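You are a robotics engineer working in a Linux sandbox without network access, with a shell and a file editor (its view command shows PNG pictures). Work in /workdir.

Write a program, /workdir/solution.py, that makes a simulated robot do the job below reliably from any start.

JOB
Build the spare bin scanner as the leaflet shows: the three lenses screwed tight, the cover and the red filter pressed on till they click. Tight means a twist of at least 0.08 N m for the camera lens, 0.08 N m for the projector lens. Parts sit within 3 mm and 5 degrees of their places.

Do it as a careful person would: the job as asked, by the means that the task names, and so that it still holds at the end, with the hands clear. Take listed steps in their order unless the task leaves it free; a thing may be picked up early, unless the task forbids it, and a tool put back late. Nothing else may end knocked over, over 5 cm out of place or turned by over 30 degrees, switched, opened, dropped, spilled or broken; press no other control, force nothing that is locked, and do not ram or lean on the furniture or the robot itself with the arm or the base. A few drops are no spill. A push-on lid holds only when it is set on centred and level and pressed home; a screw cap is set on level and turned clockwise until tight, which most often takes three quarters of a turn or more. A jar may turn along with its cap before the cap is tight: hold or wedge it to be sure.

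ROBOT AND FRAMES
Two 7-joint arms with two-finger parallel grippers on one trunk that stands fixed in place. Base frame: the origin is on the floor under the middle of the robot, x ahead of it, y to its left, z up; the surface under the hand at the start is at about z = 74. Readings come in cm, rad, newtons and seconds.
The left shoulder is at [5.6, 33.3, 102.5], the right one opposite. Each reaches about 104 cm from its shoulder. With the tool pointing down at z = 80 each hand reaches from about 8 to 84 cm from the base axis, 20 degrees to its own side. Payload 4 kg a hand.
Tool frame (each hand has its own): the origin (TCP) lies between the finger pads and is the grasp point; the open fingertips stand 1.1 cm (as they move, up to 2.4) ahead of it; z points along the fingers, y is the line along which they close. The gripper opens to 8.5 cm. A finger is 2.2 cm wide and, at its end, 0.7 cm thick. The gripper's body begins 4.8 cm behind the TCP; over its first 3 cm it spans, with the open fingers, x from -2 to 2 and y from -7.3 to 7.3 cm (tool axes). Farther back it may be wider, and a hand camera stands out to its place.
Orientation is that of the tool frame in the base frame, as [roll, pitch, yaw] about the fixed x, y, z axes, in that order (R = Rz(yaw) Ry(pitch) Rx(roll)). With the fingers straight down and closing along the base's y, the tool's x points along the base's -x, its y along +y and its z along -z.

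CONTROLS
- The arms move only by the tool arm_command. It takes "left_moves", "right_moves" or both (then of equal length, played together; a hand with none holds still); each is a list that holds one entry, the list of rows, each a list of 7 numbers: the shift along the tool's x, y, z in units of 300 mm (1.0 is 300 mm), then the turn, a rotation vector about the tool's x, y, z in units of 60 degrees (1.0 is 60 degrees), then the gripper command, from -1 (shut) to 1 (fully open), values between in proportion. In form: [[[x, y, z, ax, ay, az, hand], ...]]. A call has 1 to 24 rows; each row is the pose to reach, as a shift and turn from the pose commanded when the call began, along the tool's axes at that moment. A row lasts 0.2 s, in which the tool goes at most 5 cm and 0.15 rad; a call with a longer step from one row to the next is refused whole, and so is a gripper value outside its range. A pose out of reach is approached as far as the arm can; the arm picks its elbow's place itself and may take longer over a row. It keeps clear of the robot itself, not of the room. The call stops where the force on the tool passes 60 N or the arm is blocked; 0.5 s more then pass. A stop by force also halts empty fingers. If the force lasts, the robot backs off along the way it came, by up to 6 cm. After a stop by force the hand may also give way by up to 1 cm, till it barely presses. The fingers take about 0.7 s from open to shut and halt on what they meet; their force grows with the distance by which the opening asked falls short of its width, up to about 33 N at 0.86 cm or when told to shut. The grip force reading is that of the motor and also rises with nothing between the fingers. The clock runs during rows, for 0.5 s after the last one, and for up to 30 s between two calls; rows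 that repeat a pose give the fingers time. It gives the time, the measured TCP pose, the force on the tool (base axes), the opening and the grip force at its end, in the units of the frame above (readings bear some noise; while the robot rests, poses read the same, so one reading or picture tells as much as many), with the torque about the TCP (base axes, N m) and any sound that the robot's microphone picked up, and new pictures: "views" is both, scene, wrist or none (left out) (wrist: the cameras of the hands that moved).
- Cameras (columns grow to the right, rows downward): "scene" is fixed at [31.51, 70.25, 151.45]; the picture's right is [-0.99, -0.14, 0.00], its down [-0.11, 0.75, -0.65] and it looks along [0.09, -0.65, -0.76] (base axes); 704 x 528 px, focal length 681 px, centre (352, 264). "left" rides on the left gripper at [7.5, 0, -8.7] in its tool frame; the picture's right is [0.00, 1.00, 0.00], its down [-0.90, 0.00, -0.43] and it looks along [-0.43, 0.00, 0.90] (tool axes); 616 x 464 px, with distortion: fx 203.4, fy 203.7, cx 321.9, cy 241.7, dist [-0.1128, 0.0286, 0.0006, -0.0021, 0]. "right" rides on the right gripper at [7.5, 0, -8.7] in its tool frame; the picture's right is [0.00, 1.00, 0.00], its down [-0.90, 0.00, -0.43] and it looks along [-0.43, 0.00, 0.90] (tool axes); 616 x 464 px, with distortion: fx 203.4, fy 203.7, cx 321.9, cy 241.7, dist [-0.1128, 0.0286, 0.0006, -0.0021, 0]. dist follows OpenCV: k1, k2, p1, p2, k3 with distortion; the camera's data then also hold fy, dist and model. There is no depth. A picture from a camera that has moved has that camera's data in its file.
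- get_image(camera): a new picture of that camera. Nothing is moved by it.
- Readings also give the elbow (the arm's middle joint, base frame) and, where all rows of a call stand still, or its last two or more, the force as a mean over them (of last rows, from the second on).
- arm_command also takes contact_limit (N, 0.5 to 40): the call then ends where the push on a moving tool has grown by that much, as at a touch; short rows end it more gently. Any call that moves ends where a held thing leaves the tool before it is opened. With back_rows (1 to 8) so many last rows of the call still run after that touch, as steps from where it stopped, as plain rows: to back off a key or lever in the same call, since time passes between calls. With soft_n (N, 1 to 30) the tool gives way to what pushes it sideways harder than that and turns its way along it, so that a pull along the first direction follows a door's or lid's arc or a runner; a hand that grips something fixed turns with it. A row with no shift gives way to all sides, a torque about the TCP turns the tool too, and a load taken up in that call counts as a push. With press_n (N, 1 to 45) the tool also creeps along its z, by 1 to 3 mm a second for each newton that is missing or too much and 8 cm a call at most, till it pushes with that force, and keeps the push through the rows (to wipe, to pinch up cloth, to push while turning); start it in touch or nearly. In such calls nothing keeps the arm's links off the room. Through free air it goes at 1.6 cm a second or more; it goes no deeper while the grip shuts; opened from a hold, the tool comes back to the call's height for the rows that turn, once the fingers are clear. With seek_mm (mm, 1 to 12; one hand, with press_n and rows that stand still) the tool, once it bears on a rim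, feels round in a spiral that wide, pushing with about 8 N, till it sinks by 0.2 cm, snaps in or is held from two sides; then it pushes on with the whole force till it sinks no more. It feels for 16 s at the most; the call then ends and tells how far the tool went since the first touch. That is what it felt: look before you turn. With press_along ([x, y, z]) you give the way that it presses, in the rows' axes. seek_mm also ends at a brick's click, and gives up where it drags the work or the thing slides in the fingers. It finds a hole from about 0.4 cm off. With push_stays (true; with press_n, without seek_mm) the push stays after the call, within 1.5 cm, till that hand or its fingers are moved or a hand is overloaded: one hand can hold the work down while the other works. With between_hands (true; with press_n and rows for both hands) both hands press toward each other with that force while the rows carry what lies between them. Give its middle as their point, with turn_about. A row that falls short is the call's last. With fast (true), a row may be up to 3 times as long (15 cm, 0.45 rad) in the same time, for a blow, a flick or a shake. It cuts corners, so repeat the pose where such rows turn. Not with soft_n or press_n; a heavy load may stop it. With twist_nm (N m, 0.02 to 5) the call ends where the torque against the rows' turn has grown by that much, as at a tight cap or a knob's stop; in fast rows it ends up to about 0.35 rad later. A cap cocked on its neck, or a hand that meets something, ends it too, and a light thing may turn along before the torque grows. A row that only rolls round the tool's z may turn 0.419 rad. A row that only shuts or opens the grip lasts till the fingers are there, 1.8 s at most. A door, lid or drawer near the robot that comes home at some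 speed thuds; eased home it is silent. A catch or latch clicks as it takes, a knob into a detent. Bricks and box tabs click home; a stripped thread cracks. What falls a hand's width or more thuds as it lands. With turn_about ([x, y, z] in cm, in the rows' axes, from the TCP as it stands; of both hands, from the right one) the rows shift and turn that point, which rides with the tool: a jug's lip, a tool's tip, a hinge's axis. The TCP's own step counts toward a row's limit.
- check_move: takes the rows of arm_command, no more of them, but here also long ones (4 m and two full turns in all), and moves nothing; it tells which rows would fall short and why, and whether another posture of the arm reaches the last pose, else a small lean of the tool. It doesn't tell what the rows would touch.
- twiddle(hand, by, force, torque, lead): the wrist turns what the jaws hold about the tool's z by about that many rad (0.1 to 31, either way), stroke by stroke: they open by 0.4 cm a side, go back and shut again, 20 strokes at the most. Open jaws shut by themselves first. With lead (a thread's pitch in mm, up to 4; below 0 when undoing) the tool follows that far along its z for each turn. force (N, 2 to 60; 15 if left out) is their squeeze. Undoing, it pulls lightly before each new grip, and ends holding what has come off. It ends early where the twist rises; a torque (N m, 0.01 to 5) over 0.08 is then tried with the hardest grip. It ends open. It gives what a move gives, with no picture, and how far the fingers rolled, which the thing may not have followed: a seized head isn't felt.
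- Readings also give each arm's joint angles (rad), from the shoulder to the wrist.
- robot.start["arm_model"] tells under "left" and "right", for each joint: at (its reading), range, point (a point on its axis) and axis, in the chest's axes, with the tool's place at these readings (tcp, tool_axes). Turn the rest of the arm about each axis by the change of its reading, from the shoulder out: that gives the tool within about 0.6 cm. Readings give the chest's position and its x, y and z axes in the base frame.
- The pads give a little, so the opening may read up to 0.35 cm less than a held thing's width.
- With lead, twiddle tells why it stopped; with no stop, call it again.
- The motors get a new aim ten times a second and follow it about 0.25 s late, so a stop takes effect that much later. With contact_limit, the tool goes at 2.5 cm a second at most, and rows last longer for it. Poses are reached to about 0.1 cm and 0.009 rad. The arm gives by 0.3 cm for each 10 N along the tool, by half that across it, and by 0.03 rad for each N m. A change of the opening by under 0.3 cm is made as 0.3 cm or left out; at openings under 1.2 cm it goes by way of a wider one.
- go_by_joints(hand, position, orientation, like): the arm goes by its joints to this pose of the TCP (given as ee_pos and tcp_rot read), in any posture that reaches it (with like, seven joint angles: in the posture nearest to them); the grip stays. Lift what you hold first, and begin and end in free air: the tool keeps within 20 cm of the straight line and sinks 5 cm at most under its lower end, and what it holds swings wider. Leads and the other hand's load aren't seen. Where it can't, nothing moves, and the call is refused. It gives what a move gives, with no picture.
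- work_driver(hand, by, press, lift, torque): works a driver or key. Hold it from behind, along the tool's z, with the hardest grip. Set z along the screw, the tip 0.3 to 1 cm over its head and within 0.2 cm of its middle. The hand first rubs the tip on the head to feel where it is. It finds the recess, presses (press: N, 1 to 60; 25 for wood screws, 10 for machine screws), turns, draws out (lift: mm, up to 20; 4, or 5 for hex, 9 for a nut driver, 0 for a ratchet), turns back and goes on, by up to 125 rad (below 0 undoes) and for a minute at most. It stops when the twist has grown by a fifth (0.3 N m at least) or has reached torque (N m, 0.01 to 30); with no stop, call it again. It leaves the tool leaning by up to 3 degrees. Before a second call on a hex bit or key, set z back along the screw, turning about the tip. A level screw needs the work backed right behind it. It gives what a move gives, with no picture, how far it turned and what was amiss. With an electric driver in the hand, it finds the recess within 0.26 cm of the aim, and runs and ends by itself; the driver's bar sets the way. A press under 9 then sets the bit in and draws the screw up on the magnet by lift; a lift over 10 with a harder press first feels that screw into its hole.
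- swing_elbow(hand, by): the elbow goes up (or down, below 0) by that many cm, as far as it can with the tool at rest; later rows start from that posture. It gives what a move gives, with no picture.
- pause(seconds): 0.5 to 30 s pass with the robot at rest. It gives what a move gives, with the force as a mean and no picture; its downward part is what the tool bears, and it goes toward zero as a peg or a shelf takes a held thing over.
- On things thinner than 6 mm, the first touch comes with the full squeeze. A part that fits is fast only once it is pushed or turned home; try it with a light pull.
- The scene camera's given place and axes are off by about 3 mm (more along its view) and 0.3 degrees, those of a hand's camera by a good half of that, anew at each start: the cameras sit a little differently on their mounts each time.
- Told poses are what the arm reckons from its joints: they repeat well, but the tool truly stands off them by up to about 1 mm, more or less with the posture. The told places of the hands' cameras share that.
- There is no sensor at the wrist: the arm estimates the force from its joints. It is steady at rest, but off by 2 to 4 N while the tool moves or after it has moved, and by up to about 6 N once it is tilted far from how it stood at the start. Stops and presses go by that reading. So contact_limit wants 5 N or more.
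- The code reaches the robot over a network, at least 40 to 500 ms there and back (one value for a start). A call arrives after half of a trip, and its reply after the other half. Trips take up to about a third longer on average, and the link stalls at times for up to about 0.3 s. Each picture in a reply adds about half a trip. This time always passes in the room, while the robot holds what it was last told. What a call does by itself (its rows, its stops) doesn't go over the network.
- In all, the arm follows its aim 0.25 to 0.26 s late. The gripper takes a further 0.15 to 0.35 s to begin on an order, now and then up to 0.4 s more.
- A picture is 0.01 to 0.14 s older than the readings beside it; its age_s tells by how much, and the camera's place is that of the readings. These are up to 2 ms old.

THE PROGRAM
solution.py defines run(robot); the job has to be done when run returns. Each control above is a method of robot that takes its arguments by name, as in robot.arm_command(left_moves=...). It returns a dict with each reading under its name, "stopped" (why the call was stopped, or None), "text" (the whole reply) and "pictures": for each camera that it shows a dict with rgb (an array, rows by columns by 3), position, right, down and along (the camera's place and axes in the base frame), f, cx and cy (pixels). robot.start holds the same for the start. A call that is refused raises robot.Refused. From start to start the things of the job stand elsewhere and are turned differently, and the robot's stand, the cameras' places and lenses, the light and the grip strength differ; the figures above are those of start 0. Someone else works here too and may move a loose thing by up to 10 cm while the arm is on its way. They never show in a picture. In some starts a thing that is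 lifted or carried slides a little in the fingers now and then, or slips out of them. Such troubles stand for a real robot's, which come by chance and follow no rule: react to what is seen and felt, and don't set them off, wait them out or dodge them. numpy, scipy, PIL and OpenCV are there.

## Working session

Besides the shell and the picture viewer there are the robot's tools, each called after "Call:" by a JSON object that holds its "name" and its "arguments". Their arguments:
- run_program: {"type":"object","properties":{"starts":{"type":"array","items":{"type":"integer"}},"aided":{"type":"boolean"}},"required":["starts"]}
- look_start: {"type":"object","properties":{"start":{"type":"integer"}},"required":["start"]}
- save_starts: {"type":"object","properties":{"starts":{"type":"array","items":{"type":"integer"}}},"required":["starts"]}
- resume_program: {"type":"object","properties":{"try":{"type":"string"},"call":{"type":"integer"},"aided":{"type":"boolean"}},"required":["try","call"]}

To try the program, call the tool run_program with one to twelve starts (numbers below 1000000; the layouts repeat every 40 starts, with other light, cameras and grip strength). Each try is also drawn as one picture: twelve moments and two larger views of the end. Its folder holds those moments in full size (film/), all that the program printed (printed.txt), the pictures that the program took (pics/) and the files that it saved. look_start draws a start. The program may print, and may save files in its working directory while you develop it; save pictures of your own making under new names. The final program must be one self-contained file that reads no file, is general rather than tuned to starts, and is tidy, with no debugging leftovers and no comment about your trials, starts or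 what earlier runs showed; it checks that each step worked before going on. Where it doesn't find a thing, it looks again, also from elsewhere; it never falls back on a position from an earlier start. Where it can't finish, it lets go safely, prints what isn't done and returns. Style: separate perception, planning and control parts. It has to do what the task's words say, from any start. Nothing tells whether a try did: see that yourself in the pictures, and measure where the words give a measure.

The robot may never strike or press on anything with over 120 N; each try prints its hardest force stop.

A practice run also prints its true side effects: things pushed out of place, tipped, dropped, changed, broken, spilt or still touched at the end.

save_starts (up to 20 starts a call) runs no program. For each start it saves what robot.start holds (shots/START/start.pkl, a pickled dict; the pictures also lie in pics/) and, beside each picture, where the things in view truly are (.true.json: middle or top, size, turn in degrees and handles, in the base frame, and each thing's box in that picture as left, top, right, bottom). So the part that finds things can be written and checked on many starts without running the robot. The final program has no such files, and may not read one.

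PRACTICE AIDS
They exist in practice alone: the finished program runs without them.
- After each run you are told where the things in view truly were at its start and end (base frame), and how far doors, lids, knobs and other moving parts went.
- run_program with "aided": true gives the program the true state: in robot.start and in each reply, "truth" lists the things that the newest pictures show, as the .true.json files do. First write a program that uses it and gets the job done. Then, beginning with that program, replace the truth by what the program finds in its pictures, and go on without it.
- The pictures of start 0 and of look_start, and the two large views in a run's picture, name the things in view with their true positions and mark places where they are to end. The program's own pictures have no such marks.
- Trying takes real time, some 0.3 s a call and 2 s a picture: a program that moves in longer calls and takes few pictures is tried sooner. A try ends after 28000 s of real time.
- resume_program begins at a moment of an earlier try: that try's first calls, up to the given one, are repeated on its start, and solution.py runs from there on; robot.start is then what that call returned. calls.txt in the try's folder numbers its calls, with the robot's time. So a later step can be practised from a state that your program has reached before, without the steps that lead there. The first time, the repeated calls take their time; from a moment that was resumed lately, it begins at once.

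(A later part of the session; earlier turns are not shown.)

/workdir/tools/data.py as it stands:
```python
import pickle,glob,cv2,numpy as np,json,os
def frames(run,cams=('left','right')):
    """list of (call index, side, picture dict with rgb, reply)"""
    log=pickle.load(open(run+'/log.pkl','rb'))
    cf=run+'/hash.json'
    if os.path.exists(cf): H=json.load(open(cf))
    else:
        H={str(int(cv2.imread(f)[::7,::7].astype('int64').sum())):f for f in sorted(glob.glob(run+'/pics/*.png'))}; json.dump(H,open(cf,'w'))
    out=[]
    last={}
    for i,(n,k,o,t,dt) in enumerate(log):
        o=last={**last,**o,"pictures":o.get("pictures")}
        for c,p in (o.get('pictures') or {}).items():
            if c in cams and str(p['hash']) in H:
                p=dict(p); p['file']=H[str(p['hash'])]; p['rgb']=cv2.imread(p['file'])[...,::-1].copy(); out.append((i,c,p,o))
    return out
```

```bash
cd /workdir; cat src/45_parts.py src/48_world.py
```

```text
FLAT = (BOARD, CHASSIS, COVER, SCANNER)         # things that a part may lie on


def resting_turns(shape, tilts):
    """Turns of a part with these tilts (degrees), about 25 degrees apart."""
    spins = np.arange(0, 2 * np.pi / shape.symmetry - 0.01, np.pi / 8) if shape.symmetry else [0]
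    leans = [tilt * DEG * np.array([np.cos(a), np.sin(a), 0]) for tilt in tilts
             for a in np.linspace(0, 2 * np.pi, max(1, round(13 * np.sin(tilt * DEG))), endpoint=False)]
    return (pose(turn=leans)[:, None] @ pose(turn=np.outer(spins, UP))).reshape(-1, 4, 4)


def likely_turns(shape, known, chance):
    """Turns from which to begin a fit; the cover is too long to turn much as it falls."""
    if shape is not COVER:
        return np.concatenate([resting_turns(shape, (0, 0, 0, 0, 20, 20, 40, 65, 90))] * (1 if shape.symmetry else 3))
    leans = chance.normal(0, (0.4, 0.05, 0), (1500, 3))
    return pose(turn=np.outer(chance.normal(yaw_of(known), 0.1, len(leans)), UP)) @ pose(turn=leans)


def ground_under(points, things):
    """Height of the table, or of the flat things on it, under points."""
    height = np.full(points.shape[:-1], TABLE_TOP)
    for thing in things:
        if thing.shape in FLAT:
            local = apply(inverse(thing.pose), points)[..., :2]
            for lo, hi in thing.shape.boxes:
                over = np.all((local > lo[:2]) & (local < hi[:2]), axis=-1)
                height = np.where(over, np.maximum(height, thing.pose[2, 3] + hi[2]), height)
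            for x, half_x, half_y in POCKETS if thing.shape is CHASSIS else ():
                over = np.all(np.abs(local - (x, 0)) < (half_x + 0.2, half_y + 0.2), axis=-1)
                height = np.where(over, thing.pose[2, 3] + 1.0, height)
    return height


def height_over_ground(shape, poses, things):
    points = apply(poses, shape.skin)
    return np.min(points[..., 2] - ground_under(points, things), axis=-1)


def best_views(views, point, count):
    """Near views of a point from differing directions."""
    around = point + lattice((-1.5, -1.5, 0), (1.5, 1.5, 1.5), 1.5)
    merit = np.array([view.sees(around).mean() ** 2 / length(view.eye - point) for view in views])
    sight = unit(np.reshape([view.eye for view in views], (-1, 3)) - point)
    chosen = []
    while len(chosen) < count and np.any(merit > 0.002):
        chosen.append(merit.argmax())
        merit *= ramp(length(sight - sight[chosen[-1]]), 0, 0.35)
    return [views[i] for i in chosen]


def distinct(shape, poses, score, count):
    """The best poses of a stack, no two alike."""
    middles, chosen = apply(poses, [shape.middle])[:, 0], []
    for i in np.argsort(-score):
        spin = wrap(yaw_of(inverse(poses[chosen]) @ poses[i]) * shape.symmetry)
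        alike = (length(middles[chosen] - middles[i]) < 0.25) & (poses[chosen, :3, 2] @ poses[i, :3, 2] > 0.99)
        if not np.any(alike & (np.abs(spin) < 0.3)):
            chosen.append(i)
        if len(chosen) == count:
            break
    return poses[chosen]


def rank(shape, poses, views, things):
    """Like judge, and poses count for less that float, lie in another thing or stand on their head."""
    score, share, sought = judge(shape, poses, views)
    share = share * np.minimum(sought / (0.28 * shape.edges[:, 6] @ shape.edges[:, 7]), 1)
    off = np.clip(np.abs(height_over_ground(shape, poses, things)) - 0.3, 0, 1)
    core = apply(poses, (shape.corners[::3] + shape.middle) / 2)
    for thing in things:
        if thing.shape not in FLAT:
            off += 3 * np.mean(thing.clearance(core) < 0, axis=1)
    return score - 2.5 * off - 1.5 * ramp(tilt_of(poses), 100 * DEG, 120 * DEG), share - 0.1 * off


def spill(shape, poses, views, spot):
    """How much of the part's colour that the pictures show round a spot lies outside the part's outline."""
    if shape.colour not in ('orange', 'red'):
        return 0.0
    outside, total = 0.0, 8.0
    for view in views:
        around = spot + lattice((-2.8, -2.8, 0), (2.8, 2.8, 0), 0.4) @ view.camera[:3, :3].T
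        around = around[(likeness(view.colours(view.project(around)), shape.colour) > 0.7) & view.sees(around)]
        beyond = apply(inverse(poses), around + 6 * unit(around - view.eye))
        outside += np.sum(~shape.hides(beyond, apply(inverse(poses), [view.eye]), skin=-0.12), 1)
        total += len(around)
    return outside / total


def fit_part(shape, spot, views, things, known=None):
    """Finds how a part lies at about this spot, among other things; a pose that it is known to have had helps."""
    near = [thing for thing in things if thing.clearance(spot) < 6 + shape.size.max() / 2]
    screened = best_views([view.among(near) for view in views], spot, 4)
    if not screened:
        return None
    quick = [view.among([]) for view in screened[:2]]
    chance = np.random.default_rng(len(views))

    def improve(poses, stages):
        for used, reaches, keep in stages:
            poses = refine(shape, poses, used, reaches)
            score = rank(shape, poses, used, near)[0] - 15 * spill(shape, poses, used[:2], spot)
            poses = distinct(shape, poses, score, keep)
        return poses

    def set_down(turns, about, scatter):
        poses = shifted(turns, about - apply(turns, [shape.middle])[:, 0] + chance.normal(0, scatter, (len(turns), 3)))
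        return shifted(poses, -np.outer(height_over_ground(shape, poses, near), UP))

    scatter = 3.5 if shape is COVER else 0.5
    poses = set_down(likely_turns(shape, known, chance), spot, scatter)
    best = improve(poses, ((quick, (7, 5), 40), (screened[:3], (4, 3), 10), (screened, (2.5, 2), 3)))
    if known is not None:
        best = np.concatenate([best, known[None]])
    quarters = pose(turn=np.vstack([np.eye(3) * k * np.pi / 2 for k in (0, 0, 1, 2, 3)]))
    for _ in range(3):
        before, turns = best[0], (best[[0, 0, 0, -2, -1], None] @ quarters).reshape(-1, 4, 4)
        turns = pose(turn=chance.normal(0, 0.15, (len(turns), 3))) @ turns
        poses = np.concatenate([best, set_down(turns, apply(before, shape.middle), 0.2 + 0.3 * scatter)])
        best = improve(poses, ((screened[:3], (5, 3), 10), (screened, (2.5, 2, 1.5), 3)))
        if distance(best[0], before) < 0.15 and best[0, :3, 2] @ before[:3, 2] > 0.995:
            break
    fit = Thing(shape, best[0], rank(shape, best[:1], screened, near)[1][0], resting=False)
    return come_to_rest(fit, screened, things)


def set_flat(shape, T, things):
    """The nearest pose in which a part rests flat on the ground; None if there is none close by."""
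    upward = T[2, :3]
    faces = np.eye(3) if shape.symmetry else np.array([UP, unit(upward * (1, 1, 0))])
    face = faces[np.abs(faces @ upward).argmax()]
    if abs(face @ upward) < np.cos(11 * DEG):
        return None
    flat = turned(T, turn_onto(T[:3, :3] @ face * np.sign(face @ upward), UP), apply(T, shape.middle))
    flat = shifted(flat, -UP * height_over_ground(shape, flat, things))
    gap = apply(flat, shape.corners)[:, 2].min() - ground_under(apply(flat, shape.middle), things)
    return flat if gap < 0.1 else None


def come_to_rest(part, views, things):
    """The part resting flat on the ground if the pictures bear that out, else as it was fitted."""
    flat = set_flat(part.shape, part.pose, things)
    if flat is not None:
        flat = refine(part.shape, flat[None], views, (3, 2, 1.5), STANDING)
        share = judge(part.shape, np.array([flat[0], part.pose]), views)[1]
        if share[0] > 0.8 * share[1]:
            return Thing(part.shape, flat[0], part.share)
    return part


def blueness(card, views):
    """Above zero if a card at this pose looks blue, below zero if it looks green."""
    samples, total, weights = GREEN_CARD.patches[GREEN_CARD.patches[:, 6] > 0], 0.0, 1.0
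    for view in views:
        points = apply(card, samples[:, :3])
        weight = ramp(np.sum(unit(view.eye - points) * (samples[:, 3:6] @ card[:3, :3].T), -1), 0.1, 0.5) * view.sees(points)
        _, green, blue = view.colours(view.project(points)).T
        total, weights = total + weight @ ((blue - green) / (blue + green) - 0.04), weights + weight.sum()
    return total / weights


def cards_in_rack(views, board):
    """The cards that stand in the rack's slots."""
    slots = board.pose @ pose([(-27.2, y, 1.0) for y in (6.0, -4.0)])
    views = [view.among([board]) for view in best_views(views, slots[:, :3, 3].mean(0), 4)]
    if not views:
        return []
    slots = refine(GREEN_CARD, slots, views, (3, 2, 1.5), (0.3, 0.3, 0.001, 1e-4, 1e-4, 0.03))
    share = np.maximum(*(judge(shape, slots, views)[1] for shape in CARDS))
    blue = np.array([blueness(slot, views) for slot in slots]) * (share > SURE)
    return [Thing(BLUE_CARD if blue[i] > blue[1 - i] else GREEN_CARD, slots[i], share[i]) for i in (0, 1) if share[i] > SURE]


class Spots:
    """Places in a stretch of the table where something small stands out, and the colours there."""

    NAMES = ('orange', 'red', 'green', 'blue', 'black', 'pale')

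    def __init__(self, views, things, middle, half):
        self.level = Level(middle, half, BOARD_TOP)
        self.level.points[..., 2] = np.maximum(ground_under(self.level.points, things), BOARD_TOP) + 1.2
        self.maps = dict(zip(('corners',) + self.NAMES, np.moveaxis(self.level.mean(views, self._features), -1, 0)))

    def _features(self, colours):
        inside = cv2.erode((colours.max(-1) > 0.04).astype(np.float32), np.ones((5, 5)))
        xx, xy, yy = np.moveaxis(self.level.smooth(slope_tensor(colours) * inside[..., None], 0.8), -1, 0)
        least = (xx + yy) / 2 - np.sqrt((xx - yy) ** 2 / 4 + xy * xy)
        return np.stack([least / (least + 0.12)] + [likeness(colours, name) for name in self.NAMES], -1)

    def of(self, colour, things, count):
        """The likeliest spots for a part of this colour, clear of the things known."""
        level = self.level
        evidence = level.smooth(self.maps[colour], 0.9)
        if colour in ('black', 'pale'):
            evidence = self.maps['corners'] * (0.3 + np.minimum(evidence, 0.45))
        for thing in things:
            if thing.shape is not BOARD:
                under = level.points - UP * (1.1 if thing.shape in FLAT else 0.0)
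                evidence = evidence * (0.1 + 0.9 * ramp(thing.clearance(under), 0.0, 0.9))
        evidence = level.smooth(evidence, 1.0 if colour == 'pale' else 0.4)
        return [level.points[cell] for cell in level.peaks(evidence, 3.0, count, 0.03)]


SURE, LIKELY = 0.5, 0.36                        # shares of a fit


def find_parts(wanted, views, things, middle, half, hints):
    """Searches a stretch of the table for the wanted small parts, apart from the things known; hints are likely poses."""
    spots, found = Spots(views, things, middle, half), []
    for colour in ('green', 'blue', 'orange', 'red', 'black', 'pale'):
        missing = [shape for shape in wanted if shape.colour.replace('silver', 'pale') == colour]
        fits = []
        for count, spot in enumerate(spots.of(colour, things + found, len(missing) + 3) if missing else [], 1):
            fits += filter(None, (fit_part(shape, spot, views, things + found) for shape in dict.fromkeys(missing)))
            chosen = choose(missing, fits)
            if len(chosen) == len(missing) and min(fit.share for fit in chosen) > SURE - 0.05 * (count - len(missing)):
                break
        found += choose(missing, fits + fit_hints(missing, hints, views, things + found))
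    return found


def find_cover(views, things, board, scanner, hints):
    """The cover, flat on the board or else as it may have fallen."""
    T, share = find_on_board(COVER, [view.without([scanner]) for view in views], board.pose)
    fits = [Thing(COVER, T, share)] + fit_hints([COVER], hints, views, things)
    return choose([COVER], [fit for fit in fits if fit.share > 0.42])


def fit_hints(wanted, hints, views, things):
    return list(filter(None, (fit_part(hint.shape, hint.middle, views, things, hint.pose) for hint in hints if hint.shape in wanted)))


def choose(wanted, fits):
    """The best fits, one for each wanted shape and no two at one place."""
    wanted, chosen = list(wanted), []
    for fit in sorted(fits, key=lambda fit: -fit.share):
        if fit.shape in wanted and fit.share > LIKELY and all(length(fit.middle - c.middle) > 2.3 for c in chosen):
            wanted.remove(fit.shape)
            chosen.append(fit)
    return chosen


# ======================================================================
# Perception: what is known of the table
# ======================================================================

def closer_fit(shape, T, views, leeway, scatter):
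    """A known pose made exact by new views: the pose and its share."""
    starts = shifted(np.tile(T, (9, 1, 1)), scatter * lattice((-1, -1, 0), (1, 1, 0), 1))
    poses = refine(shape, starts, views, (5, 4, 3, 2, 1.5), leeway)
    score, share, _ = judge(shape, poses, views)
    return poses[score.argmax()], share[score.argmax()]


def agree(part, T, within, tilt):
    """Whether a fitted pose is about that of an upright part."""
    return length(apply(T, part.shape.middle) - part.middle) < within and tilt_of(T) < tilt


def well_known(part):
    """Whether a part can be gripped without a study; cards and the heat sink look much alike in other poses."""
    return bool(part.views) or part.resting and part.shape not in CARDS + (HEAT_SINK,)


class World:
    """The things on the table, and the parts that are still to be fitted."""

    def __init__(self, needed, fixed):
        self.needed, self.fixed = list(needed), list(fixed)
        self.board = self.scanner = None
        self.slots = dict(zip(CARDS, SLOTS))
        self.loose, self.fitted = [], []        # the fitted parts' poses are in the scanner's frame

    def seated(self):
        return [Thing(part.shape, self.scanner.pose @ part.pose) for part in self.fitted]

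    def things(self, but=None):
        known = [self.board, self.scanner] + self.fixed + self.seated() + self.loose
        return [thing for thing in known if thing is not None and thing is not but]

    def around(self, thing):
        return [other for other in self.things(thing) if other.clearance(thing.middle) < 8 + thing.shape.size.max() / 2]

    def missing(self):
        return list((Counter(self.needed) - Counter(part.shape for part in self.loose)).elements())

    def scanner_top(self):
        return max(apply(thing.pose, thing.shape.corners)[:, 2].max() for thing in [self.scanner] + self.seated())

    def note_fitted(self, part):
        self.needed.remove(part.shape)
        if part.shape is COVER:
            self.scanner.shape, self.fitted = SCANNER, []
        else:
            self.fitted.append(Thing(part.shape, inverse(self.scanner.pose) @ part.pose))

    def find_board(self, views):
        T, share = find_board(views)
        if share > 0.3:
            self.board = Thing(BOARD, T, share)
        return share > 0.3

    def find_surroundings(self, views):
        basket, leaflet, shirt = (find(views, self.board.pose) for find in (find_basket, find_leaflet, find_cloth))
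        found = [Thing(BASKET, basket), Thing(LEAFLET, leaflet), Thing(shirt, pose())]
        self.fixed += [thing for thing in found if thing.shape is not None and thing.pose is not None]

    def find_scanner(self, views):
        shape = self.scanner.shape if self.scanner else CHASSIS
        T, share = find_on_board(shape, views, self.board.pose)
        if share > LIKELY:
            self.scanner = Thing(shape, T, share)
        return share > LIKELY

    def read_marks(self, views):
        """Which slot has the green mark beside it, and which the blue."""
        marks = apply(self.scanner.pose, [(x, -3.4, 0.62) for x in SLOTS])
        votes = 0
        for view in views:
            colours = view.colours(view.project(marks))
            votes += (likeness(colours, 'green') - likeness(colours, 'blue')) * view.among([self.scanner]).sees(marks) @ (1, -1)
        self.slots = dict(zip(CARDS, SLOTS if votes >= 0 else SLOTS[::-1]))

    def check_scanner(self, view, load=None):
        """Makes the scanner's pose exact for this hand; false if the view doesn't show it there."""
        screens = self.around(self.scanner) + ([Thing(load.shape, view.tool @ load.pose)] if load else [])
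        T, share = closer_fit(self.scanner.shape, self.scanner.pose, [view.among(screens)], (1, 1, 0.1, 0.002, 0.002, 0.1), 0.2)
        if share > SURE:
            self.scanner.pose, self.scanner.share = flat_pose(T[0, 3], T[1, 3], BOARD_TOP, yaw_of(T)), share
        return share > SURE

    def check_part(self, part, views):
        """Makes a part's pose exact; false if the new views don't show it there."""
        views, earlier = ([view.among(self.around(part)) for view in some] for some in (views, part.views))
        leeway = (1, 1, 0.06, 1e-4, 1e-4, 0.5) if part.resting else (0.5, 0.5, 0.3, 0.15, 0.15, 0.15)
        T, _ = closer_fit(part.shape, part.pose, views + earlier, leeway, 0.15 if earlier else 0.35)
        share = judge(part.shape, T[None], views)[1][0]
        if share > LIKELY:
            part.pose, part.share = shifted(T, part.resting * (part.pose - T)[2, 3] * UP), share
        return share > LIKELY

    def study(self, part, views):
        """Fits a part anew from close views; false if they don't show it."""
        self.loose.remove(part)
        found = part if stands_in_slot(part) else fit_part(part.shape, part.middle, views, self.things(), part.pose)
        if not (views and found and found.share > LIKELY and self.check_part(found, views)):
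            return False
        if found.shape in CARDS and (blueness(found.pose, views) > 0) != (found.shape is BLUE_CARD):
            return False
        found.views = tuple(views)
        self.loose.append(found)
        return True

    def plainly_seated(self, part, view):
        """Whether one view leaves no doubt that a part has this pose."""
        T, share = closer_fit(part.shape, part.pose, [view.among(self.around(part))], (0.3, 0.3, 0.3, 0.1, 0.1, 0.05), 0.08)
        return share > 0.62 and agree(part, T, 0.4, 4 * DEG)

    def best_seen_seated(self, part, views):
        """Whether of all poses near by, this one explains the views best."""
        found = fit_part(part.shape, part.middle, views, self.things(), part.pose)
        return bool(found) and found.share > LIKELY and agree(part, found.pose, 0.6, (15 if part.shape in CARDS else 9) * DEG)

    def search(self, views, middle, half, hints=()):
        """Forgets the loose parts that these views show to be gone, and seeks the missing ones in a stretch of the table."""
        for part in list(self.loose):
            showing = best_views([view.among(self.around(part)) for view in views], part.middle, 3)
            if len(showing) > 1 and np.all(np.abs(part.middle[:2] - middle[:2]) < half) and not self.check_part(part, showing):
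                self.loose.remove(part)
        if COVER in self.missing():
            self.loose += find_cover(views, self.things(), self.board, self.scanner, hints)
        if set(CARDS) & set(self.missing()):
            self.loose += [card for card in cards_in_rack(views, self.board) if card.shape in self.missing()
                           and all(other.clearance(card.middle) > 0.1 for other in self.loose)]
        wanted = [shape for shape in self.missing() if shape is not COVER]
        if wanted:
            self.loose += find_parts(wanted, views, self.things(), middle, half, hints)
```

```bash
cd /workdir; cat src/50_reach.py src/55_grasps.py
```

```text
# ======================================================================
# Planning: where a hand can go
# ======================================================================

DOWN = pose(turn=(0, np.pi, 0))                 # fingers down, camera toward the robot
CLUTTER = Thing(Shape('clutter', 2.0).solid((0, -90, TABLE_TOP), (110, 90, 79.0)), pose())      # room for any loose part


def tool_down(at, roll, lean=(0, 0, 0)):
    return pose(at, lean) @ pose(turn=np.multiply.outer(roll, UP)) @ DOWN


def lean_of(tools):
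    return np.arccos(np.clip(-tools[..., 2, 2], -1, 1))


def backed(tools, by):
    return tools @ pose((0, 0, -by))


class Kinematics:
    """An arm with its elbow up."""

    EASY = np.array([(-2.4, 2.4), (-0.3, 1.9), (-1, 1), (0.45, 2.46), (-1.6, 1.6), (0.15, 1.9), (-2.55, 2.55)])

    def __init__(self, model, chest):
        self.at, self.points = np.array(model['at']), apply(chest, model['point'])
        self.axes = unit(np.array(model['axis']) @ chest[:3, :3].T)
        tool = pose(model['tcp'])
        tool[:3, :3] = np.transpose(model['tool_axes'])
        self.tool, self.shoulder = chest @ tool, self.points[1]
        self.sign = np.sign(self.shoulder[1])

    def bearing(self, points):
        away = np.asarray(points) - self.shoulder
        return np.arctan2(away[..., 1], away[..., 0])

    def forward(self, joints):
        T, points, axes = np.tile(np.eye(4), (len(joints), 1, 1)), [], []
        for point, axis, turn in zip(self.points, self.axes, (joints - self.at).T):
            points.append(T[:, :3, :3] @ point + T[:, :3, 3])
            axes.append(T[:, :3, :3] @ axis)
            T = T @ pose(point, np.outer(turn, axis)) @ pose(-point)
        return T @ self.tool, np.stack(points, 1), np.stack(axes, 1)

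    def solve(self, tools):
        """Joint angles for a stack of tool poses, and how far (rad) they stay inside their easy ranges."""
        joints, free = np.tile([0, 0.5, 0, 1.6, 0, 1.05, 0.0], (len(tools), 1)), [0, 1, 3, 4, 5]
        joints[:, 0] = self.axes[0, 2] * self.bearing(backed(tools, 31)[:, :3, 3])
        for _ in range(12):
            T, points, axes = self.forward(joints)
            miss = np.c_[tools[:, :3, 3] - T[:, :3, 3], 30 * (tools[:, :3, 2] - T[:, :3, 2])]
            rates = np.concatenate([np.cross(axes, T[:, None, :3, 3] - points), 30 * np.cross(axes, T[:, None, :3, 2])], -1)
            rates = rates[:, free]
            step = np.linalg.solve(rates @ np.swapaxes(rates, 1, 2) + 2 * np.eye(5), rates @ miss[..., None])[..., 0]
            joints[:, free] += step / np.maximum(np.abs(step).max(1, keepdims=True) / 0.4, 1)
        joints[:, 6] = yaw_of(inverse(T) @ tools) * np.sign(np.sum(axes[:, 6] * T[:, :3, 2], 1))
        ease = np.minimum(joints - self.EASY[:, 0], self.EASY[:, 1] - joints).min(1)
        outward = np.minimum(tools[:, 1, 3] * self.sign, points[:, 5, 1] * self.sign)
        ease = np.minimum(ease, (outward + 30) / 60)            # the other arm waits on the far side
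        return joints, np.where(length(miss) < 0.2, ease, -1.0)

    def ease(self, tools):
        return self.solve(tools)[1]


@lru_cache(maxsize=None)
def hand_points(opening):
    """Points on the hand's surface, and the margin that each wants."""
    boxes = finger_boxes(opening) + HAND_BOXES
    grades = [(0.55, 0.1), (0.9, 0.15), (1.3, 0.3), (1.3, 0.3), (2.0, 0.4)] * 2 + [(2.5, 0.7), (5.0, 1.5), (2.0, 0.7), (4.0, 1.2)]
    points, margins = [], []
    for (lo, hi), (step, margin) in zip(boxes, grades):
        filled = lattice(lo, hi, step)
        points.append(filled[box_clearance(filled, lo, hi) > -0.01])
        margins += [margin] * len(points[-1])
    return np.vstack(points), np.array(margins)


def room(tools, opening, things, load=None, berth=0.0):
    """The spare room (cm, 3 at most) round a hand and its load at a stack of poses, less a berth round small parts."""
    points, margins = hand_points(round(float(opening), 1))
    if load is not None:
        skin = load.shape.skin[::1 + len(load.shape.skin) // 250]
        points, margins = np.vstack([points, apply(load.pose, skin)]), np.r_[margins, np.zeros(len(skin))]
    cloud = apply(tools, points).astype(np.float32)
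    least = cloud[..., 2] - TABLE_TOP
    for thing in things:
        corners = apply(thing.pose, thing.shape.corners)
        lo, hi = corners.min(0) - 3.5, corners.max(0) + 3.5
        near = (cloud[..., 2] < hi[2]) & (cloud[..., 0] > lo[0]) & (cloud[..., 0] < hi[0])
        near &= (cloud[..., 1] > lo[1]) & (cloud[..., 1] < hi[1])
        least[near] = np.minimum(least[near], thing.clearance(cloud[near]) - berth * (thing.shape.size.max() < 5))
    return np.minimum((least - margins).min(-1), 3.0)


def straight(start, goal, pace):
    """Poses along the straight way to a goal, one for each row of a command."""
    turn = turn_between(start, goal)
    count = int(max(distance(start, goal) / pace, length(turn) / 0.13)) + 1
    share = np.arange(1, count + 1)[:, None] / count
    return shifted(turned(np.tile(start, (count, 1, 1)), share * turn), share * (goal - start)[:3, 3])


def swing(arm, start, goal, pace):
    """Poses from start to goal that pass round the shoulder and roll the way that the wrist allows."""
    leans = [turn_onto(-UP, T[:3, 2]) if lean_of(T) > 1e-4 else np.zeros(3) for T in (start, goal)]
    rolls = [yaw_of(pose(turn=-lean) @ T @ DOWN) for lean, T in zip(leans, (start, goal))]
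    ends = np.array([start[:3, 3], goal[:3, 3]])
    nearest = min(length((ends - arm.shoulder)[:, :2]).min(), 33.0)
    short, ways = wrap(rolls[1] - rolls[0]), []
    for roll in (short, short - np.copysign(2 * np.pi, short)):
        count = int(max(1.1 * distance(start, goal) / pace, (abs(roll) + length(leans[1] - leans[0])) / 0.14)) + 1
        share = np.arange(1, count + 1)[:, None] / count
        at = ends[0] + share * (ends[1] - ends[0])
        away = (at - arm.shoulder) * (1, 1, 0)
        at += unit(away) * np.maximum(nearest - length(away), 0)[:, None]
        poses = tool_down(at, rolls[0] + share[:, 0] * roll, leans[0] + share * (leans[1] - leans[0]))
        if np.abs(np.diff(arm.solve(np.concatenate([start[None], poses]))[0][:, 6])).max() < np.pi:
            return poses
        ways.append(poses)
    return ways[0]


def route(arm, start, goal, opening, things, load=None, pace=4.4):
    """A way up, across and down that is as low as it can be while clear of all things."""
    best, best_room = None, -np.inf
    lowest = min(start[2, 3], goal[2, 3])
    for height in lowest + np.array([0, 2, 4, 6, 9, 13, 18]):
        top, over = (shifted(T, UP * max(height - T[2, 3], 0)) for T in (start, goal))
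        across = swing(arm, top, over, pace)
        spare = room(swing(arm, top, over, 1.5) if len(across) < 8 else across, opening, things + [CLUTTER], load).min()
        if spare > best_room + 0.2:
            rise = [straight(start, top, pace), top[None]] if distance(start, top) > 0.1 else []
            fall = [over[None], straight(over, goal, 2.5)] if distance(over, goal) > 0.1 else []
            best, best_room = np.concatenate(rise + [across] + fall), spare
        if spare > 1.8:
            break
    return best


def within_reach(arm, tools):
    """Tool poses moved toward or away from the shoulder to where the arm gets with ease."""
    away = (tools[:, :3, 3] - arm.shoulder) * (1, 1, 0)
    return shifted(tools, unit(away) * (np.clip(length(away), 28, 68) - length(away))[:, None])


def viewpoints(arm, point, opening, things, load=None, height=12.0):
    """Tool poses from which the camera sees a point well, each from another side."""
    rolls = np.arange(12) * np.pi / 6
    for lift in (0, 4, 9):
        tools = within_reach(arm, tool_down(np.asarray(point) + UP * (height + lift), rolls) @ pose((-1.5, 0, 0)))
        good = (arm.ease(tools) > 0.02) & (room(tools, opening, things + [CLUTTER], load) > 1.0)
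        if good.sum() >= 5:
            break
    return tools[good]


def spread_out(arm, start, tools, count):
    """A few of the tool poses, about a quarter of a roll apart, in the order of the least rolling."""
    if len(tools) <= count:
        return tools
    wrist = arm.solve(np.concatenate([start[None], tools]))[0][:, 6]
    now, wrist = wrist[0], wrist[1:]
    span = min(1.6 * (count - 1), np.ptp(wrist))
    middle = np.clip(now, wrist.min() + span / 2, wrist.max() - span / 2)
    wanted = middle + np.linspace(-span, span, count) / 2 * (1 if now < middle else -1)
    return tools[list(dict.fromkeys(np.abs(wrist - wanted[:, None]).argmin(1)))]


# ======================================================================
# Planning: grasps and moves
# ======================================================================

# Widths along the part's x and y (None: not gripped that way), height of the grip's middle,
# and how far the fingertips may reach past it; the first reach is the deepest one that lets the part be fitted.
GRIPS = {
    CAMERA_MODULE: ((2.9, 2.9), 1.5, (0.0, 0.6)),
    PROJECTOR_MODULE: ((4.4, 3.6), 1.5, (0.0, 0.6)),
    HEAT_SINK: ((2.4, 4.0), 1.4, (-0.1, 0.5)),
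    GREEN_CARD: ((0.4, None), 1.5, (0.0, -0.4)),
    BLUE_CARD: ((0.4, None), 1.5, (0.0, -0.4)),
    CAMERA_LENS: ((3.0, 3.0), 1.85, (0.5, 0.0)),
    PROJECTOR_LENS: ((3.4, 3.4), 1.9, (0.5, 0.0)),
    FILTER: ((3.5, 3.5), 0.65, (0.35, 0.1, -0.1)),
    COVER: ((None, 5.6), 1.5, (0.2,)),
}
HOVER = 5.5                                     # the hand stops this far from a grasp to look
SLACK = 0.9                                     # the fingers open this much wider than a part to leave it
STROKE = 2.6                                    # how far the wrist rolls in a stroke on a lens
STEEPEST = 47 * DEG                             # lean of a hand that sets a part down


@dataclass
class Grasp:
    """A way to hold a part, and (once tried out at a place) with which hand and how well."""
    hold: np.ndarray                            # the part's pose in the tool frame
    width: float
    fitting: bool                               # along the part's axis, as fitting it needs
    merit: float = 0.0
    side: str = None
    opening: float = 0.0
    sink: float = 0.0                           # the hand is sent this much lower, to bear on the ground

    def tool(self, poses):
        return poses @ inverse(self.hold)


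@dataclass
class Move:
    part: Thing
    grasp: Grasp
    target: np.ndarray                          # the part's pose at the end
    final: bool                                 # to its seat, not to a stop on the way


@lru_cache(maxsize=None)
def grasps_of(shape):
    widths, height, reaches = GRIPS[shape]
    steps, out = np.arange(-12, 12) * 15 * DEG, []
    spins = steps[::6] if shape.symmetry else steps[::2]
    offsets = (0, -2.5, 2.5) if shape is COVER else (0, -0.6, 0.6) if shape.symmetry and shape not in CARDS else (0,)
    for spin, pitch, reach, offset in itertools.product(spins, [0] if shape is COVER else steps, reaches, offsets):
        width = widths[int(abs(np.cos(spin)) > 0.5)]
        if width and not (offset and pitch):
            tool = pose(UP * height, UP * spin) @ pose(turn=(0, pitch, 0)) @ DOWN @ pose((offset, 0, reach - fingertip(width)))
            fitting = abs(pitch) <= (31 * DEG if shape in CARDS else 0) and reach <= reaches[0]
            telling = shape is HEAT_SINK and width < 3          # this width tells whether it stands or lies
            merit = 0.6 * reach - 0.3 * (offset != 0) + 0.6 * telling
            out.append(Grasp(inverse(tool), width, fitting, merit))
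    if shape in CARDS:
        out += edge_grasps(shape)
    elif shape is not COVER:                    # by its two ends
        for spin, flip, reach in itertools.product(steps, (1, -1), (0.0, 0.6)):
            tool = pose(shape.middle, UP * spin) @ pose(turn=(flip * np.pi / 2, 0, 0))
            tool = tool @ pose((0, 0, reach - fingertip(shape.size[2])))
            out.append(Grasp(inverse(tool), shape.size[2], False, 0.6 * reach - 0.5))
    return out


def edge_grasps(card):
    """Grasps for a card that lies flat: by two edges, with the fingertips (or a corner of each) on the ground."""
    out = []
    for face, roll in itertools.product((0, np.pi), (0, np.pi)):
        for pitch, height in itertools.product(np.arange(30, 76, 7.5) * DEG, (2.6, 2.0)):
            tool = pose(turn=UP * face) @ pose((-0.08, 0, height), (0, pitch, 0)) @ DOWN
            tool = tool @ pose((-1.1, 0, -fingertip(4.0)), UP * roll)
            out.append(Grasp(inverse(tool), 4.0, pitch < 53 * DEG, 0.2 * height - 1.0, sink=0.2))
        for spin, width in ((0, 4.0), (np.pi / 2, 3.0)):
            tool = pose(turn=UP * face) @ pose((-0.08, 0, 1.5), (0, np.pi / 2, 0)) @ DOWN
            out.append(Grasp(inverse(tool @ pose((0, 0, -fingertip(width)), UP * (roll + spin))), width, False, sink=0.2))
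    return out


def resting_turn(shape, grasp, upright):
    """The turn in which a held part comes to rest, upright or else on its side, under the least lean of the hand."""
    back = -grasp.hold[2, :3] * (1, 1, 0) + (1e-3, 0, 0)
    if shape.symmetry:
        back = back * (np.abs(back) == np.abs(back).max())
    return pose() if upright else pose(turn=turn_onto(unit(back), UP))


def standing_on(shape, turns, spots):
    """Poses with these turns whose middles are over the spots and whose lowest points are on them."""
    corners = apply(turns, shape.corners)
    foot = np.c_[apply(turns, [shape.middle])[:, 0, :2], corners[..., 2].min(1)]
    return shifted(turns, spots - foot)


class Planner:
    """Chooses how to get a part to its seat: straight there, or by way of standing it up somewhere."""

    def __init__(self, arms):
        self.arms = arms                        # kinematics by side
        self.busy = None                        # the side that is at work
        self.failed = []                        # sides and tool poses that came to nothing
        self.berth = 0.0                        # extra room between the fingers and other parts

    def next_move(self, part, seats, things, movable):
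        """The next move toward fitting a part in one of the poses that its seat allows."""
        troubled = any(length(tool[:3, 3] - part.middle) < 4 for _, tool in self.failed)
        for self.berth in (0.5, 0.2, 0.0) if troubled else (0.2, 0.0):
            move = self.plan(part, seats, things) or self.clear_way(part, seats, things, movable)
            if move:
                return move
        return None

    def plan(self, part, seats, things):
        part.pose = facing_its_lean(part)
        if stands_in_slot(part):
            return self.direct(part, seats, things)
        detours = (self.lay_out, self.stand_up) if part.shape in CARDS else (self.stand_up, self.lay_out)
        return next(filter(None, (way(part, seats, things) for way in (self.direct,) + detours)), None)

    @contextlib.contextmanager
    def trying(self, side, tool):
        """Remembers a tool pose if the work with it ends in trouble."""
        self.failed.append((side, tool))
        yield
        self.failed.pop()

    def doubt(self, side, tools):
        near = [(distance(tools, tool) < 2) & (length(turn_between(tools, tool)) < 0.3)
                for which, tool in self.failed if which == side]
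        return 0.8 * np.sum(near, axis=0)

    def picks(self, part, things, wanted):
        """Those of the wanted grasps with which a hand can take a part where it is, the best first."""
        grasps = [grasp for grasp in grasps_of(part.shape) if wanted(grasp) and not (grasp.sink and stands_in_slot(part))]
        tools = part.pose @ inverse(np.array([grasp.hold for grasp in grasps]))
        keep = lean_of(tools) < 62 * DEG
        grasps, tools, out = list(itertools.compress(grasps, keep)), tools[keep], []
        if not grasps:
            return out
        ease = {side: np.minimum(arm.ease(tools), arm.ease(backed(tools, HOVER))) for side, arm in self.arms.items()}
        handy = {side: 2 * np.minimum(ease[side], 0.3) + 0.1 * (side == self.busy) - self.doubt(side, tools)
                 + 0.02 * min(part.middle[1] * arm.sign, 0) for side, arm in self.arms.items()}
        widths = np.array([grasp.width for grasp in grasps])
        for width in np.unique(widths):
            rows = np.flatnonzero((widths == width) & (np.max(list(ease.values()), axis=0) > 0))
            shut = np.minimum(*(room(shifted(tools[rows], by * UP), width, things, berth=self.berth) for by in (0, 3)))
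            rows, shut = rows[shut > 0], shut[shut > 0]
            for slack in (2.0, 1.3, 0.8):
                opening = max(width + slack, 1.3)
                spare = np.min([room(backed(tools[rows], by), opening, things, berth=self.berth) for by in (0, 2, HOVER)]
                               + [shut], axis=0)
                done = spare > (0 if slack < 1 else np.minimum(0.25, shut - 0.01))
                for i, free in zip(rows[done], spare[done]):
                    merit = grasps[i].merit + 1.5 * min(free, 0.3 if part.shape is FILTER else 0.6) + 0.3 * slack
                    out += [replace(grasps[i], side=side, opening=opening, merit=merit - 0.4 * lean_of(tools[i]) + handy[side][i])
                            for side in ease if ease[side][i] > 0]
                rows, shut = rows[~done], shut[~done]
        return sorted(out, key=lambda grasp: -grasp.merit)

    def drops(self, grasp, targets, things, rolls=(0,)):
        """How well a hand with this grasp can leave its part at each of a stack of poses; -inf where it can't."""
        arm, tools = self.arms[grasp.side], grasp.tool(targets)
        ease = np.min([arm.ease(shifted(tools, HOVER * UP))] + [arm.ease(tools @ pose(turn=UP * roll)) for roll in rolls], 0)
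        merit, tools = np.full(len(tools), -np.inf), tools[ease > 0]
        opening = max(grasp.width + SLACK, 1.3)
        spare = np.min([room(tools, grasp.width, things), room(backed(tools, 2.5), opening, things)]
                       + [room(tools @ pose(turn=UP * roll), opening, things) for roll in rolls], 0)
        good = 2 * np.minimum(ease[ease > 0], 0.4) + np.minimum(spare, 0.6) - self.doubt(grasp.side, tools)
        merit[ease > 0] = np.where(spare > 0, good, -np.inf)
        return merit

    def roll_needed(self, part, grasp, targets):
        wrist = self.arms[grasp.side].solve(grasp.tool(np.concatenate([part.pose[None], targets])))[0][:, 6]
        return np.abs(wrist[1:] - wrist[0])

    def to_seat(self, part, grasps, seats, things):
        """The best move to a seat with one of these grasps."""
        best, best_merit = None, -np.inf
        rolls = np.linspace(0, STROKE, 5) if part.shape in LENSES else (0,)
        ends = shifted(seats, 0.45 * UP) if part.shape in CARDS else seats          # a card slides home by itself
        for grasp in grasps:
            total = grasp.merit + self.drops(grasp, ends, things, rolls) - 0.08 * self.roll_needed(part, grasp, seats)
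            if total.max() > best_merit:
                best, best_merit = Move(part, grasp, seats[total.argmax()], True), total.max()
        return best

    def direct(self, part, seats, things):
        picks = self.picks(part, things, lambda grasp: grasp.fitting)
        tries = 8 if part.shape.symmetry else 2
        return self.to_seat(part, [grasp for side in self.arms for grasp in [g for g in picks if g.side == side][:tries]],
                            seats, things)

    def stand_up(self, part, seats, things):
        """A move that leaves the part upright on a free spot from which it can go to its seat."""
        picks = self.picks(part, things, lambda grasp: lean_of(inverse(grasp.hold)) < STEEPEST)
        return self.stop_over(part, picks, things, True, lambda there: self.direct(there, seats, things))

    def lay_out(self, part, seats, things):
        """A move that leaves the part on its side on a free spot where it can be stood up."""
        def open_to_stand_up(there):
            if part.shape in CARDS:
                return self.direct(there, seats, things)
            there.pose = facing_its_lean(there)
            return self.picks(there, things, lambda grasp: lean_of(inverse(grasp.hold)) < STEEPEST
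                              and abs(grasp.tool(there.pose)[2, 1]) < 0.3)

        if part.shape is COVER:
            return None
        return self.stop_over(part, self.picks(part, things, lambda grasp: True), things, False, open_to_stand_up)

    def stop_over(self, part, picks, things, upright, leads_on):
        """A move with one of these grasps to a free spot."""
        spots, options = free_spots(things, part.middle, part.shape), []
        spins = pose(turn=np.outer(np.arange(12) * np.pi / 6, UP))
        if part.shape is COVER:
            spins = pose(turn=np.outer(yaw_of(part.pose) + np.arange(2) * np.pi, UP))
        if part.shape in CARDS and not upright:
            picks = [grasp for grasp in picks if grasp.width > 1]
        for grasp in varied(picks, 8) if len(spots) else []:
            turns = spins @ resting_turn(part.shape, grasp, upright)
            lean = lean_of(grasp.tool(turns[0]))
            if lean < STEEPEST + 10 * DEG:
                targets = standing_on(part.shape, np.tile(turns, (len(spots), 1, 1)), np.repeat(spots[:, :3], len(turns), 0))
                total = grasp.merit + self.drops(grasp, shifted(targets, 0.25 * UP), things) - 0.5 * lean
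                total += np.repeat(spots[:, 3], len(turns)) - 0.08 * self.roll_needed(part, grasp, targets)
                options += [(total[i], grasp, targets[i]) for i in np.flatnonzero(np.isfinite(total))]
        tried = []
        for _, grasp, target in sorted(options, key=lambda option: -option[0]):
            there = Thing(part.shape, target)
            if len(tried) < 24 and not any(alike(there, other) for other in tried):
                tried.append(there)
                if leads_on(there):
                    return Move(part, grasp, target, False)
        return None

    def set_aside(self, part, picks, things, leads_on=lambda there: True):
        return self.stop_over(part, picks, things, True, leads_on) or self.stop_over(part, picks, things, False, leads_on)

    def clear_way(self, part, seats, things, movable):
        """A move that takes away a loose neighbour which keeps the hands from a part or from its seat."""
        def nearness(other):
            return min(other.clearance(part.middle), other.clearance(seats[0, :3, 3]))

        for other in sorted(movable, key=nearness)[:3]:
            rest = [thing for thing in things if thing is not other]
            if nearness(other) < 10 and self.plan(part, seats, rest):
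                other.pose = facing_its_lean(other)
                move = self.set_aside(other, self.picks(other, rest + [part], lambda grasp: True), rest + [part],
                                      lambda there: self.plan(part, seats, rest + [there]))
                if move:
                    return move
        return None


def alike(one, other):
    return length(one.middle - other.middle) < 1 and one.pose[:3, 2] @ other.pose[:3, 2] > 0.95


def varied(picks, count):
    """The best grasps, with no more than two from the same hand and direction."""
    chosen = []
    for grasp in picks:
        if sum(other.side == grasp.side and length(turn_between(other.hold, grasp.hold)) < 0.2 for other in chosen) < 2:
            chosen.append(grasp)
        if len(chosen) == 2 * count:
            break
    return chosen


def facing_its_lean(part):
    """A part's pose; that of a round one is spun about its axis so that its y is level."""
    if part.shape.symmetry or abs(part.pose[2, 2]) > np.cos(DEG):
        return part.pose
    return part.pose @ pose(turn=UP * np.arctan2(part.pose[2, 1], part.pose[2, 0]))


def free_spots(things, near, shape, count=6):
    """Level places with room round them for a part: rows of x, y, z and merit."""
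    board = next(thing for thing in things if thing.shape is BOARD)
    points = apply(board.pose, lattice((-46, -12, 0), (46, 14, 0), 2.0))
    heights = ground_under(points[:, None] + lattice((-3, -3, 0), (3, 3, 0), 1.5), things)
    points[:, 2] = heights[:, 0]
    points = points[(np.ptp(heights, axis=1) < 0.01) & (points[:, 2] < BOARD_TOP + 0.01)]
    along = lattice((-12, 0, 0), (12, 0, 0), 3.0) @ board.pose[:3, :3].T if shape is COVER else np.zeros((1, 3))
    spare = np.min([thing.clearance(points[:, None] + along + UP * 0.5).min(1) for thing in things if thing is not board], 0)
    merit = np.where(spare > 3.5, 0.2 * np.minimum(spare, 7.5) - 0.01 * length(points - near), -np.inf)
    merit -= 0.04 * np.maximum(38 - points[:, 0], 0) + 0.02 * np.maximum(np.abs(points[:, 1]) - 18, 0)
    chosen = []
    while len(chosen) < count and merit.max() > -np.inf:
        chosen.append(np.r_[points[merit.argmax()], merit.max()])
        merit[length(points - chosen[-1][:3]) < 9] = -np.inf
    return np.reshape(chosen, (-1, 4))
```

```bash
cd /workdir; cat tools/lib.py tools/held.py tmp/p1.py
```

```text
import glob,sys,pickle,time,os
os.environ['OPENBLAS_NUM_THREADS']='1'
sys.path.insert(0,'/workdir/tools')
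exec(compile(''.join(open(f).read() for f in sorted(glob.glob('/workdir/src/*.py'))),'/workdir/tmp/all.py','exec'))
open('/workdir/tmp/all.py','w').write(''.join(open(f).read() for f in sorted(glob.glob('/workdir/src/*.py'))))
from data import frames
np.set_printoptions(precision=3,suppress=True,linewidth=160)
def toolpose(o,s):
    T=pose(o[s+'_ee_pos']); T[:3,:3]=Rotation.from_euler('xyz',o[s+'_tcp_rot']).as_matrix(); return T
def loadviews(run):
    M={'left':Camera(),'right':Camera()}; out=[]
    for i,s,p,o in frames(run):
        v=View(p,toolpose(o,s),o[s+'_finger_gap'],M[s]); v.side=s; v.i=i; v.o=o; v.file=p['file']; out.append(v)
    return out,M
def truth(views,first=True):
    T={}
    for v in views:
        for t in v.o.get('truth',[]):
            if 'yaw' in t: T.setdefault(t['name'],{}).setdefault(tuple(t['centre']),t)
    return {k:list(v.values()) for k,v in T.items()}
def tpose(t): return flat_pose(*t['centre'][:2],t['foot_top_z'][0],t['yaw']*DEG)
def draw(view,things,sc=3,box=None,half=None,mask=False):
    im=view.rgb[...,::-1].copy()
    if mask: im[view.clear==0]=im[view.clear==0]//2+np.uint8([90,0,90])
    if half:
        c=view.project(apply(things[0][1],things[0][0].middle)).astype(int); c=np.clip(c,half,np.array([616,464])-half); box=(c[0]-half,c[1]-half,c[0]+half,c[1]+half)
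    box=box or (0,0,616,464)
    im=cv2.resize(im[box[1]:box[3],box[0]:box[2]],None,fx=sc,fy=sc,interpolation=cv2.INTER_CUBIC)
    for sh,T in things:
        t=Traces(sh,T[None],view)
        for uv,w,s in zip(t.uv[0],t.weight[0],t.support()[0]):
            if w>0: cv2.circle(im,tuple(int(x) for x in np.round((uv-box[:2]+0.5)*sc-0.5)),1,(0,255,0) if s>0.42 else (255,0,255),-1)
    return im
def sheet(ims,cols,f='tmp/a.png'):
    ims=list(ims)
    while len(ims)%cols: ims.append(ims[0]*0)
    cv2.imwrite(f,np.vstack([np.hstack(ims[r:r+cols]) for r in range(0,len(ims),cols)]))

RUNS=['runs/007_start%d'%i for i in(12,23,26)]+['runs/008_start%d'%i for i in(0,1,10,11,14,28)]
def prepared(run):
    V,M=loadviews(run); T=truth(V); ch=tpose(T['scanner chassis'][-1]); S=[v for v in V if v.i>0 and v.tool[2,3]>93]
    for s in M:
        M[s].grey=board_grey([v for v in S if v.side==s])
        calibrate(CHASSIS,ch,[v for v in V if v.side==s and v.i>0 and v.tool[2,3]>85.5])
    return V,T,S
NAMES={'camera module':CAMERA_MODULE,'projector module':PROJECTOR_MODULE,'heat sink':HEAT_SINK,'green circuit card':GREEN_CARD,'blue circuit card':BLUE_CARD,'camera lens':CAMERA_LENS,'projector lens':PROJECTOR_LENS,'lens filter':FILTER,'scanner cover':COVER}
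# held(run): in-hand views with the true pose of the held part (upright holds only)
def calibrated(run):
    V,M=loadviews(run)
    early=[v for v in V if 0<v.i<=21]
    ch=tpose([t for v in early for t in v.o.get('truth',[]) if t['name']=='scanner chassis'][-1])
    for s in M:
        mine=[v for v in early if v.side==s]
        M[s].grey=board_grey([v for v in mine if v.tool[2,3]>91])
        T,_=closer_fit(CHASSIS,ch,mine[-3:],STANDING,0.2)
        calibrate(CHASSIS,T,[v for v in mine if judge(CHASSIS,T[None],[v])[1][0]>0.3])
    return V
def held(V):
    out=[]
    for v in V:
        for t in v.o.get('truth',[]):
            sh=NAMES.get(t['name'])
            if sh and v.o[v.side+'_grasp_force']>10 and length(np.array(t['centre'])-apply(v.tool,(0,0,2)))<2.6 and t.get('tilt',0)<3 and lean_of(v.tool)<0.06:
                yaw=yaw_of(v.tool)+wrap(t.get('yaw',0)*DEG-yaw_of(v.tool),np.pi/2)*0
                yaw+=np.round((t.get('yaw',0)*DEG-yaw)/(np.pi/2))*np.pi/2
                T=flat_pose(*t['centre'],yaw)@pose(-sh.middle)
                T=shifted(T,-v.tool[:3,1]*(inverse(v.tool)@T)[1,3])
                out.append((v,sh,T))
    return out
exec(open('tools/lib.py').read())
SH={s.name:s for s in (BOARD,CHASSIS,COVER,BASKET,LEAFLET,GREEN_CARD,BLUE_CARD,CAMERA_MODULE,PROJECTOR_MODULE,HEAT_SINK,CAMERA_LENS,PROJECTOR_LENS,FILTER)}
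STEPS=[(GREEN_CARD,-7.2,1.0),(BLUE_CARD,6.74,1.0),(CAMERA_MODULE,-11,1.0),(CAMERA_MODULE,11,1.0),(PROJECTOR_MODULE,-2.5,1.0),(HEAT_SINK,2.93,1.0),(COVER,0,1.6),(CAMERA_LENS,-11,4.25),(CAMERA_LENS,11,4.25),(PROJECTOR_LENS,-2.5,4.25),(FILTER,-2.5,7.55)]
def arms_of(n):
    S=pickle.load(open('shots/%d/start.pkl'%n,'rb'))
    chest=pose(S['chest position']); chest[:3,:3]=np.transpose(S['chest axes'])
    return {s:Kinematics(S['arm_model'][s],chest) for s in('left','right')},S
def scene(n):
    things=[]
    for name,T,boxes in pickle.load(open('tmp/scene_%d.pkl'%n,'rb')):
        sh=SH.get(name) or Shape(name,2.0).solid(*boxes[0])
        if sh in GRIPS and tilt_of(T)<9*DEG and sh is not COVER:
            T=turned(T,turn_onto(T[:3,2],UP)); T=shifted(T,-UP*height_over_ground(sh,T[None],things)[0]*(sh not in(GREEN_CARD,BLUE_CARD)))
        things.append(Thing(sh,T))
    return things
def simulate(n,things=None,verbose=True):
    arms,S=arms_of(n); things=things or scene(n); things=things+[Thing(SHOULDER,pose(a.shoulder)) for a in arms.values()]; C=things[1]; loose=[t for t in things if t.shape in GRIPS]; busy=None; t00=time.process_time(); line=[]
    for sh,x,z in STEPS:
        k=sh.symmetry or 12
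        seats=C.pose@pose((x,0,z),np.outer(np.arange(k)*2*np.pi/k,UP))
        part=min([t for t in loose if t.shape is sh],key=lambda t:length(t.middle-seats[0,:3,3]))
        for k in range(4):
            t0=time.process_time(); rest=[t for t in things if t is not part]
            P=Planner(arms); P.busy=busy; m=P.plan(part,seats,rest); who=part
            if m is None:
                m=P.clear_way(part,seats,rest,[t for t in loose if t is not part and t.shape not in (GREEN_CARD,BLUE_CARD)]); who=m and m.part
            if m is None: print(n,sh.name,'NO PLAN',part.middle,tilt_of(part.pose)/DEG); line.append('X'); part.pose=seats[0]; break
            g=m.grasp; tp=m.part.pose@inverse(g.hold); tt=m.target@inverse(g.hold); busy=g.side
            if verbose and (not m.final or k or lean_of(tp)>0.1 or verbose>1): print(n,who.shape.name,who.middle.round(0),'tilt %.0f'%(tilt_of(who.pose)/DEG),g.side,'final' if m.final else 'via %s tilt %.0f'%(m.target[:3,3].round(0),tilt_of(m.target)/DEG),'lean %.0f->%.0f'%(lean_of(tp)/DEG,lean_of(tt)/DEG),'w %.1f/%.1f'%(g.width,g.opening),'q7',arms[g.side].solve(np.array([tp,tt]))[0][:,6].round(1),'merit %.2f'%g.merit,'%.1fs'%(time.process_time()-t0))
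            who.pose=m.target
            if m.final: line.append(str(k+1)); break
        loose.remove(part)
    print(n,' '.join(line),'total %.1f'%(time.process_time()-t00))
if __name__=='__main__':
    for a in sys.argv[1:]: simulate(int(a))
```

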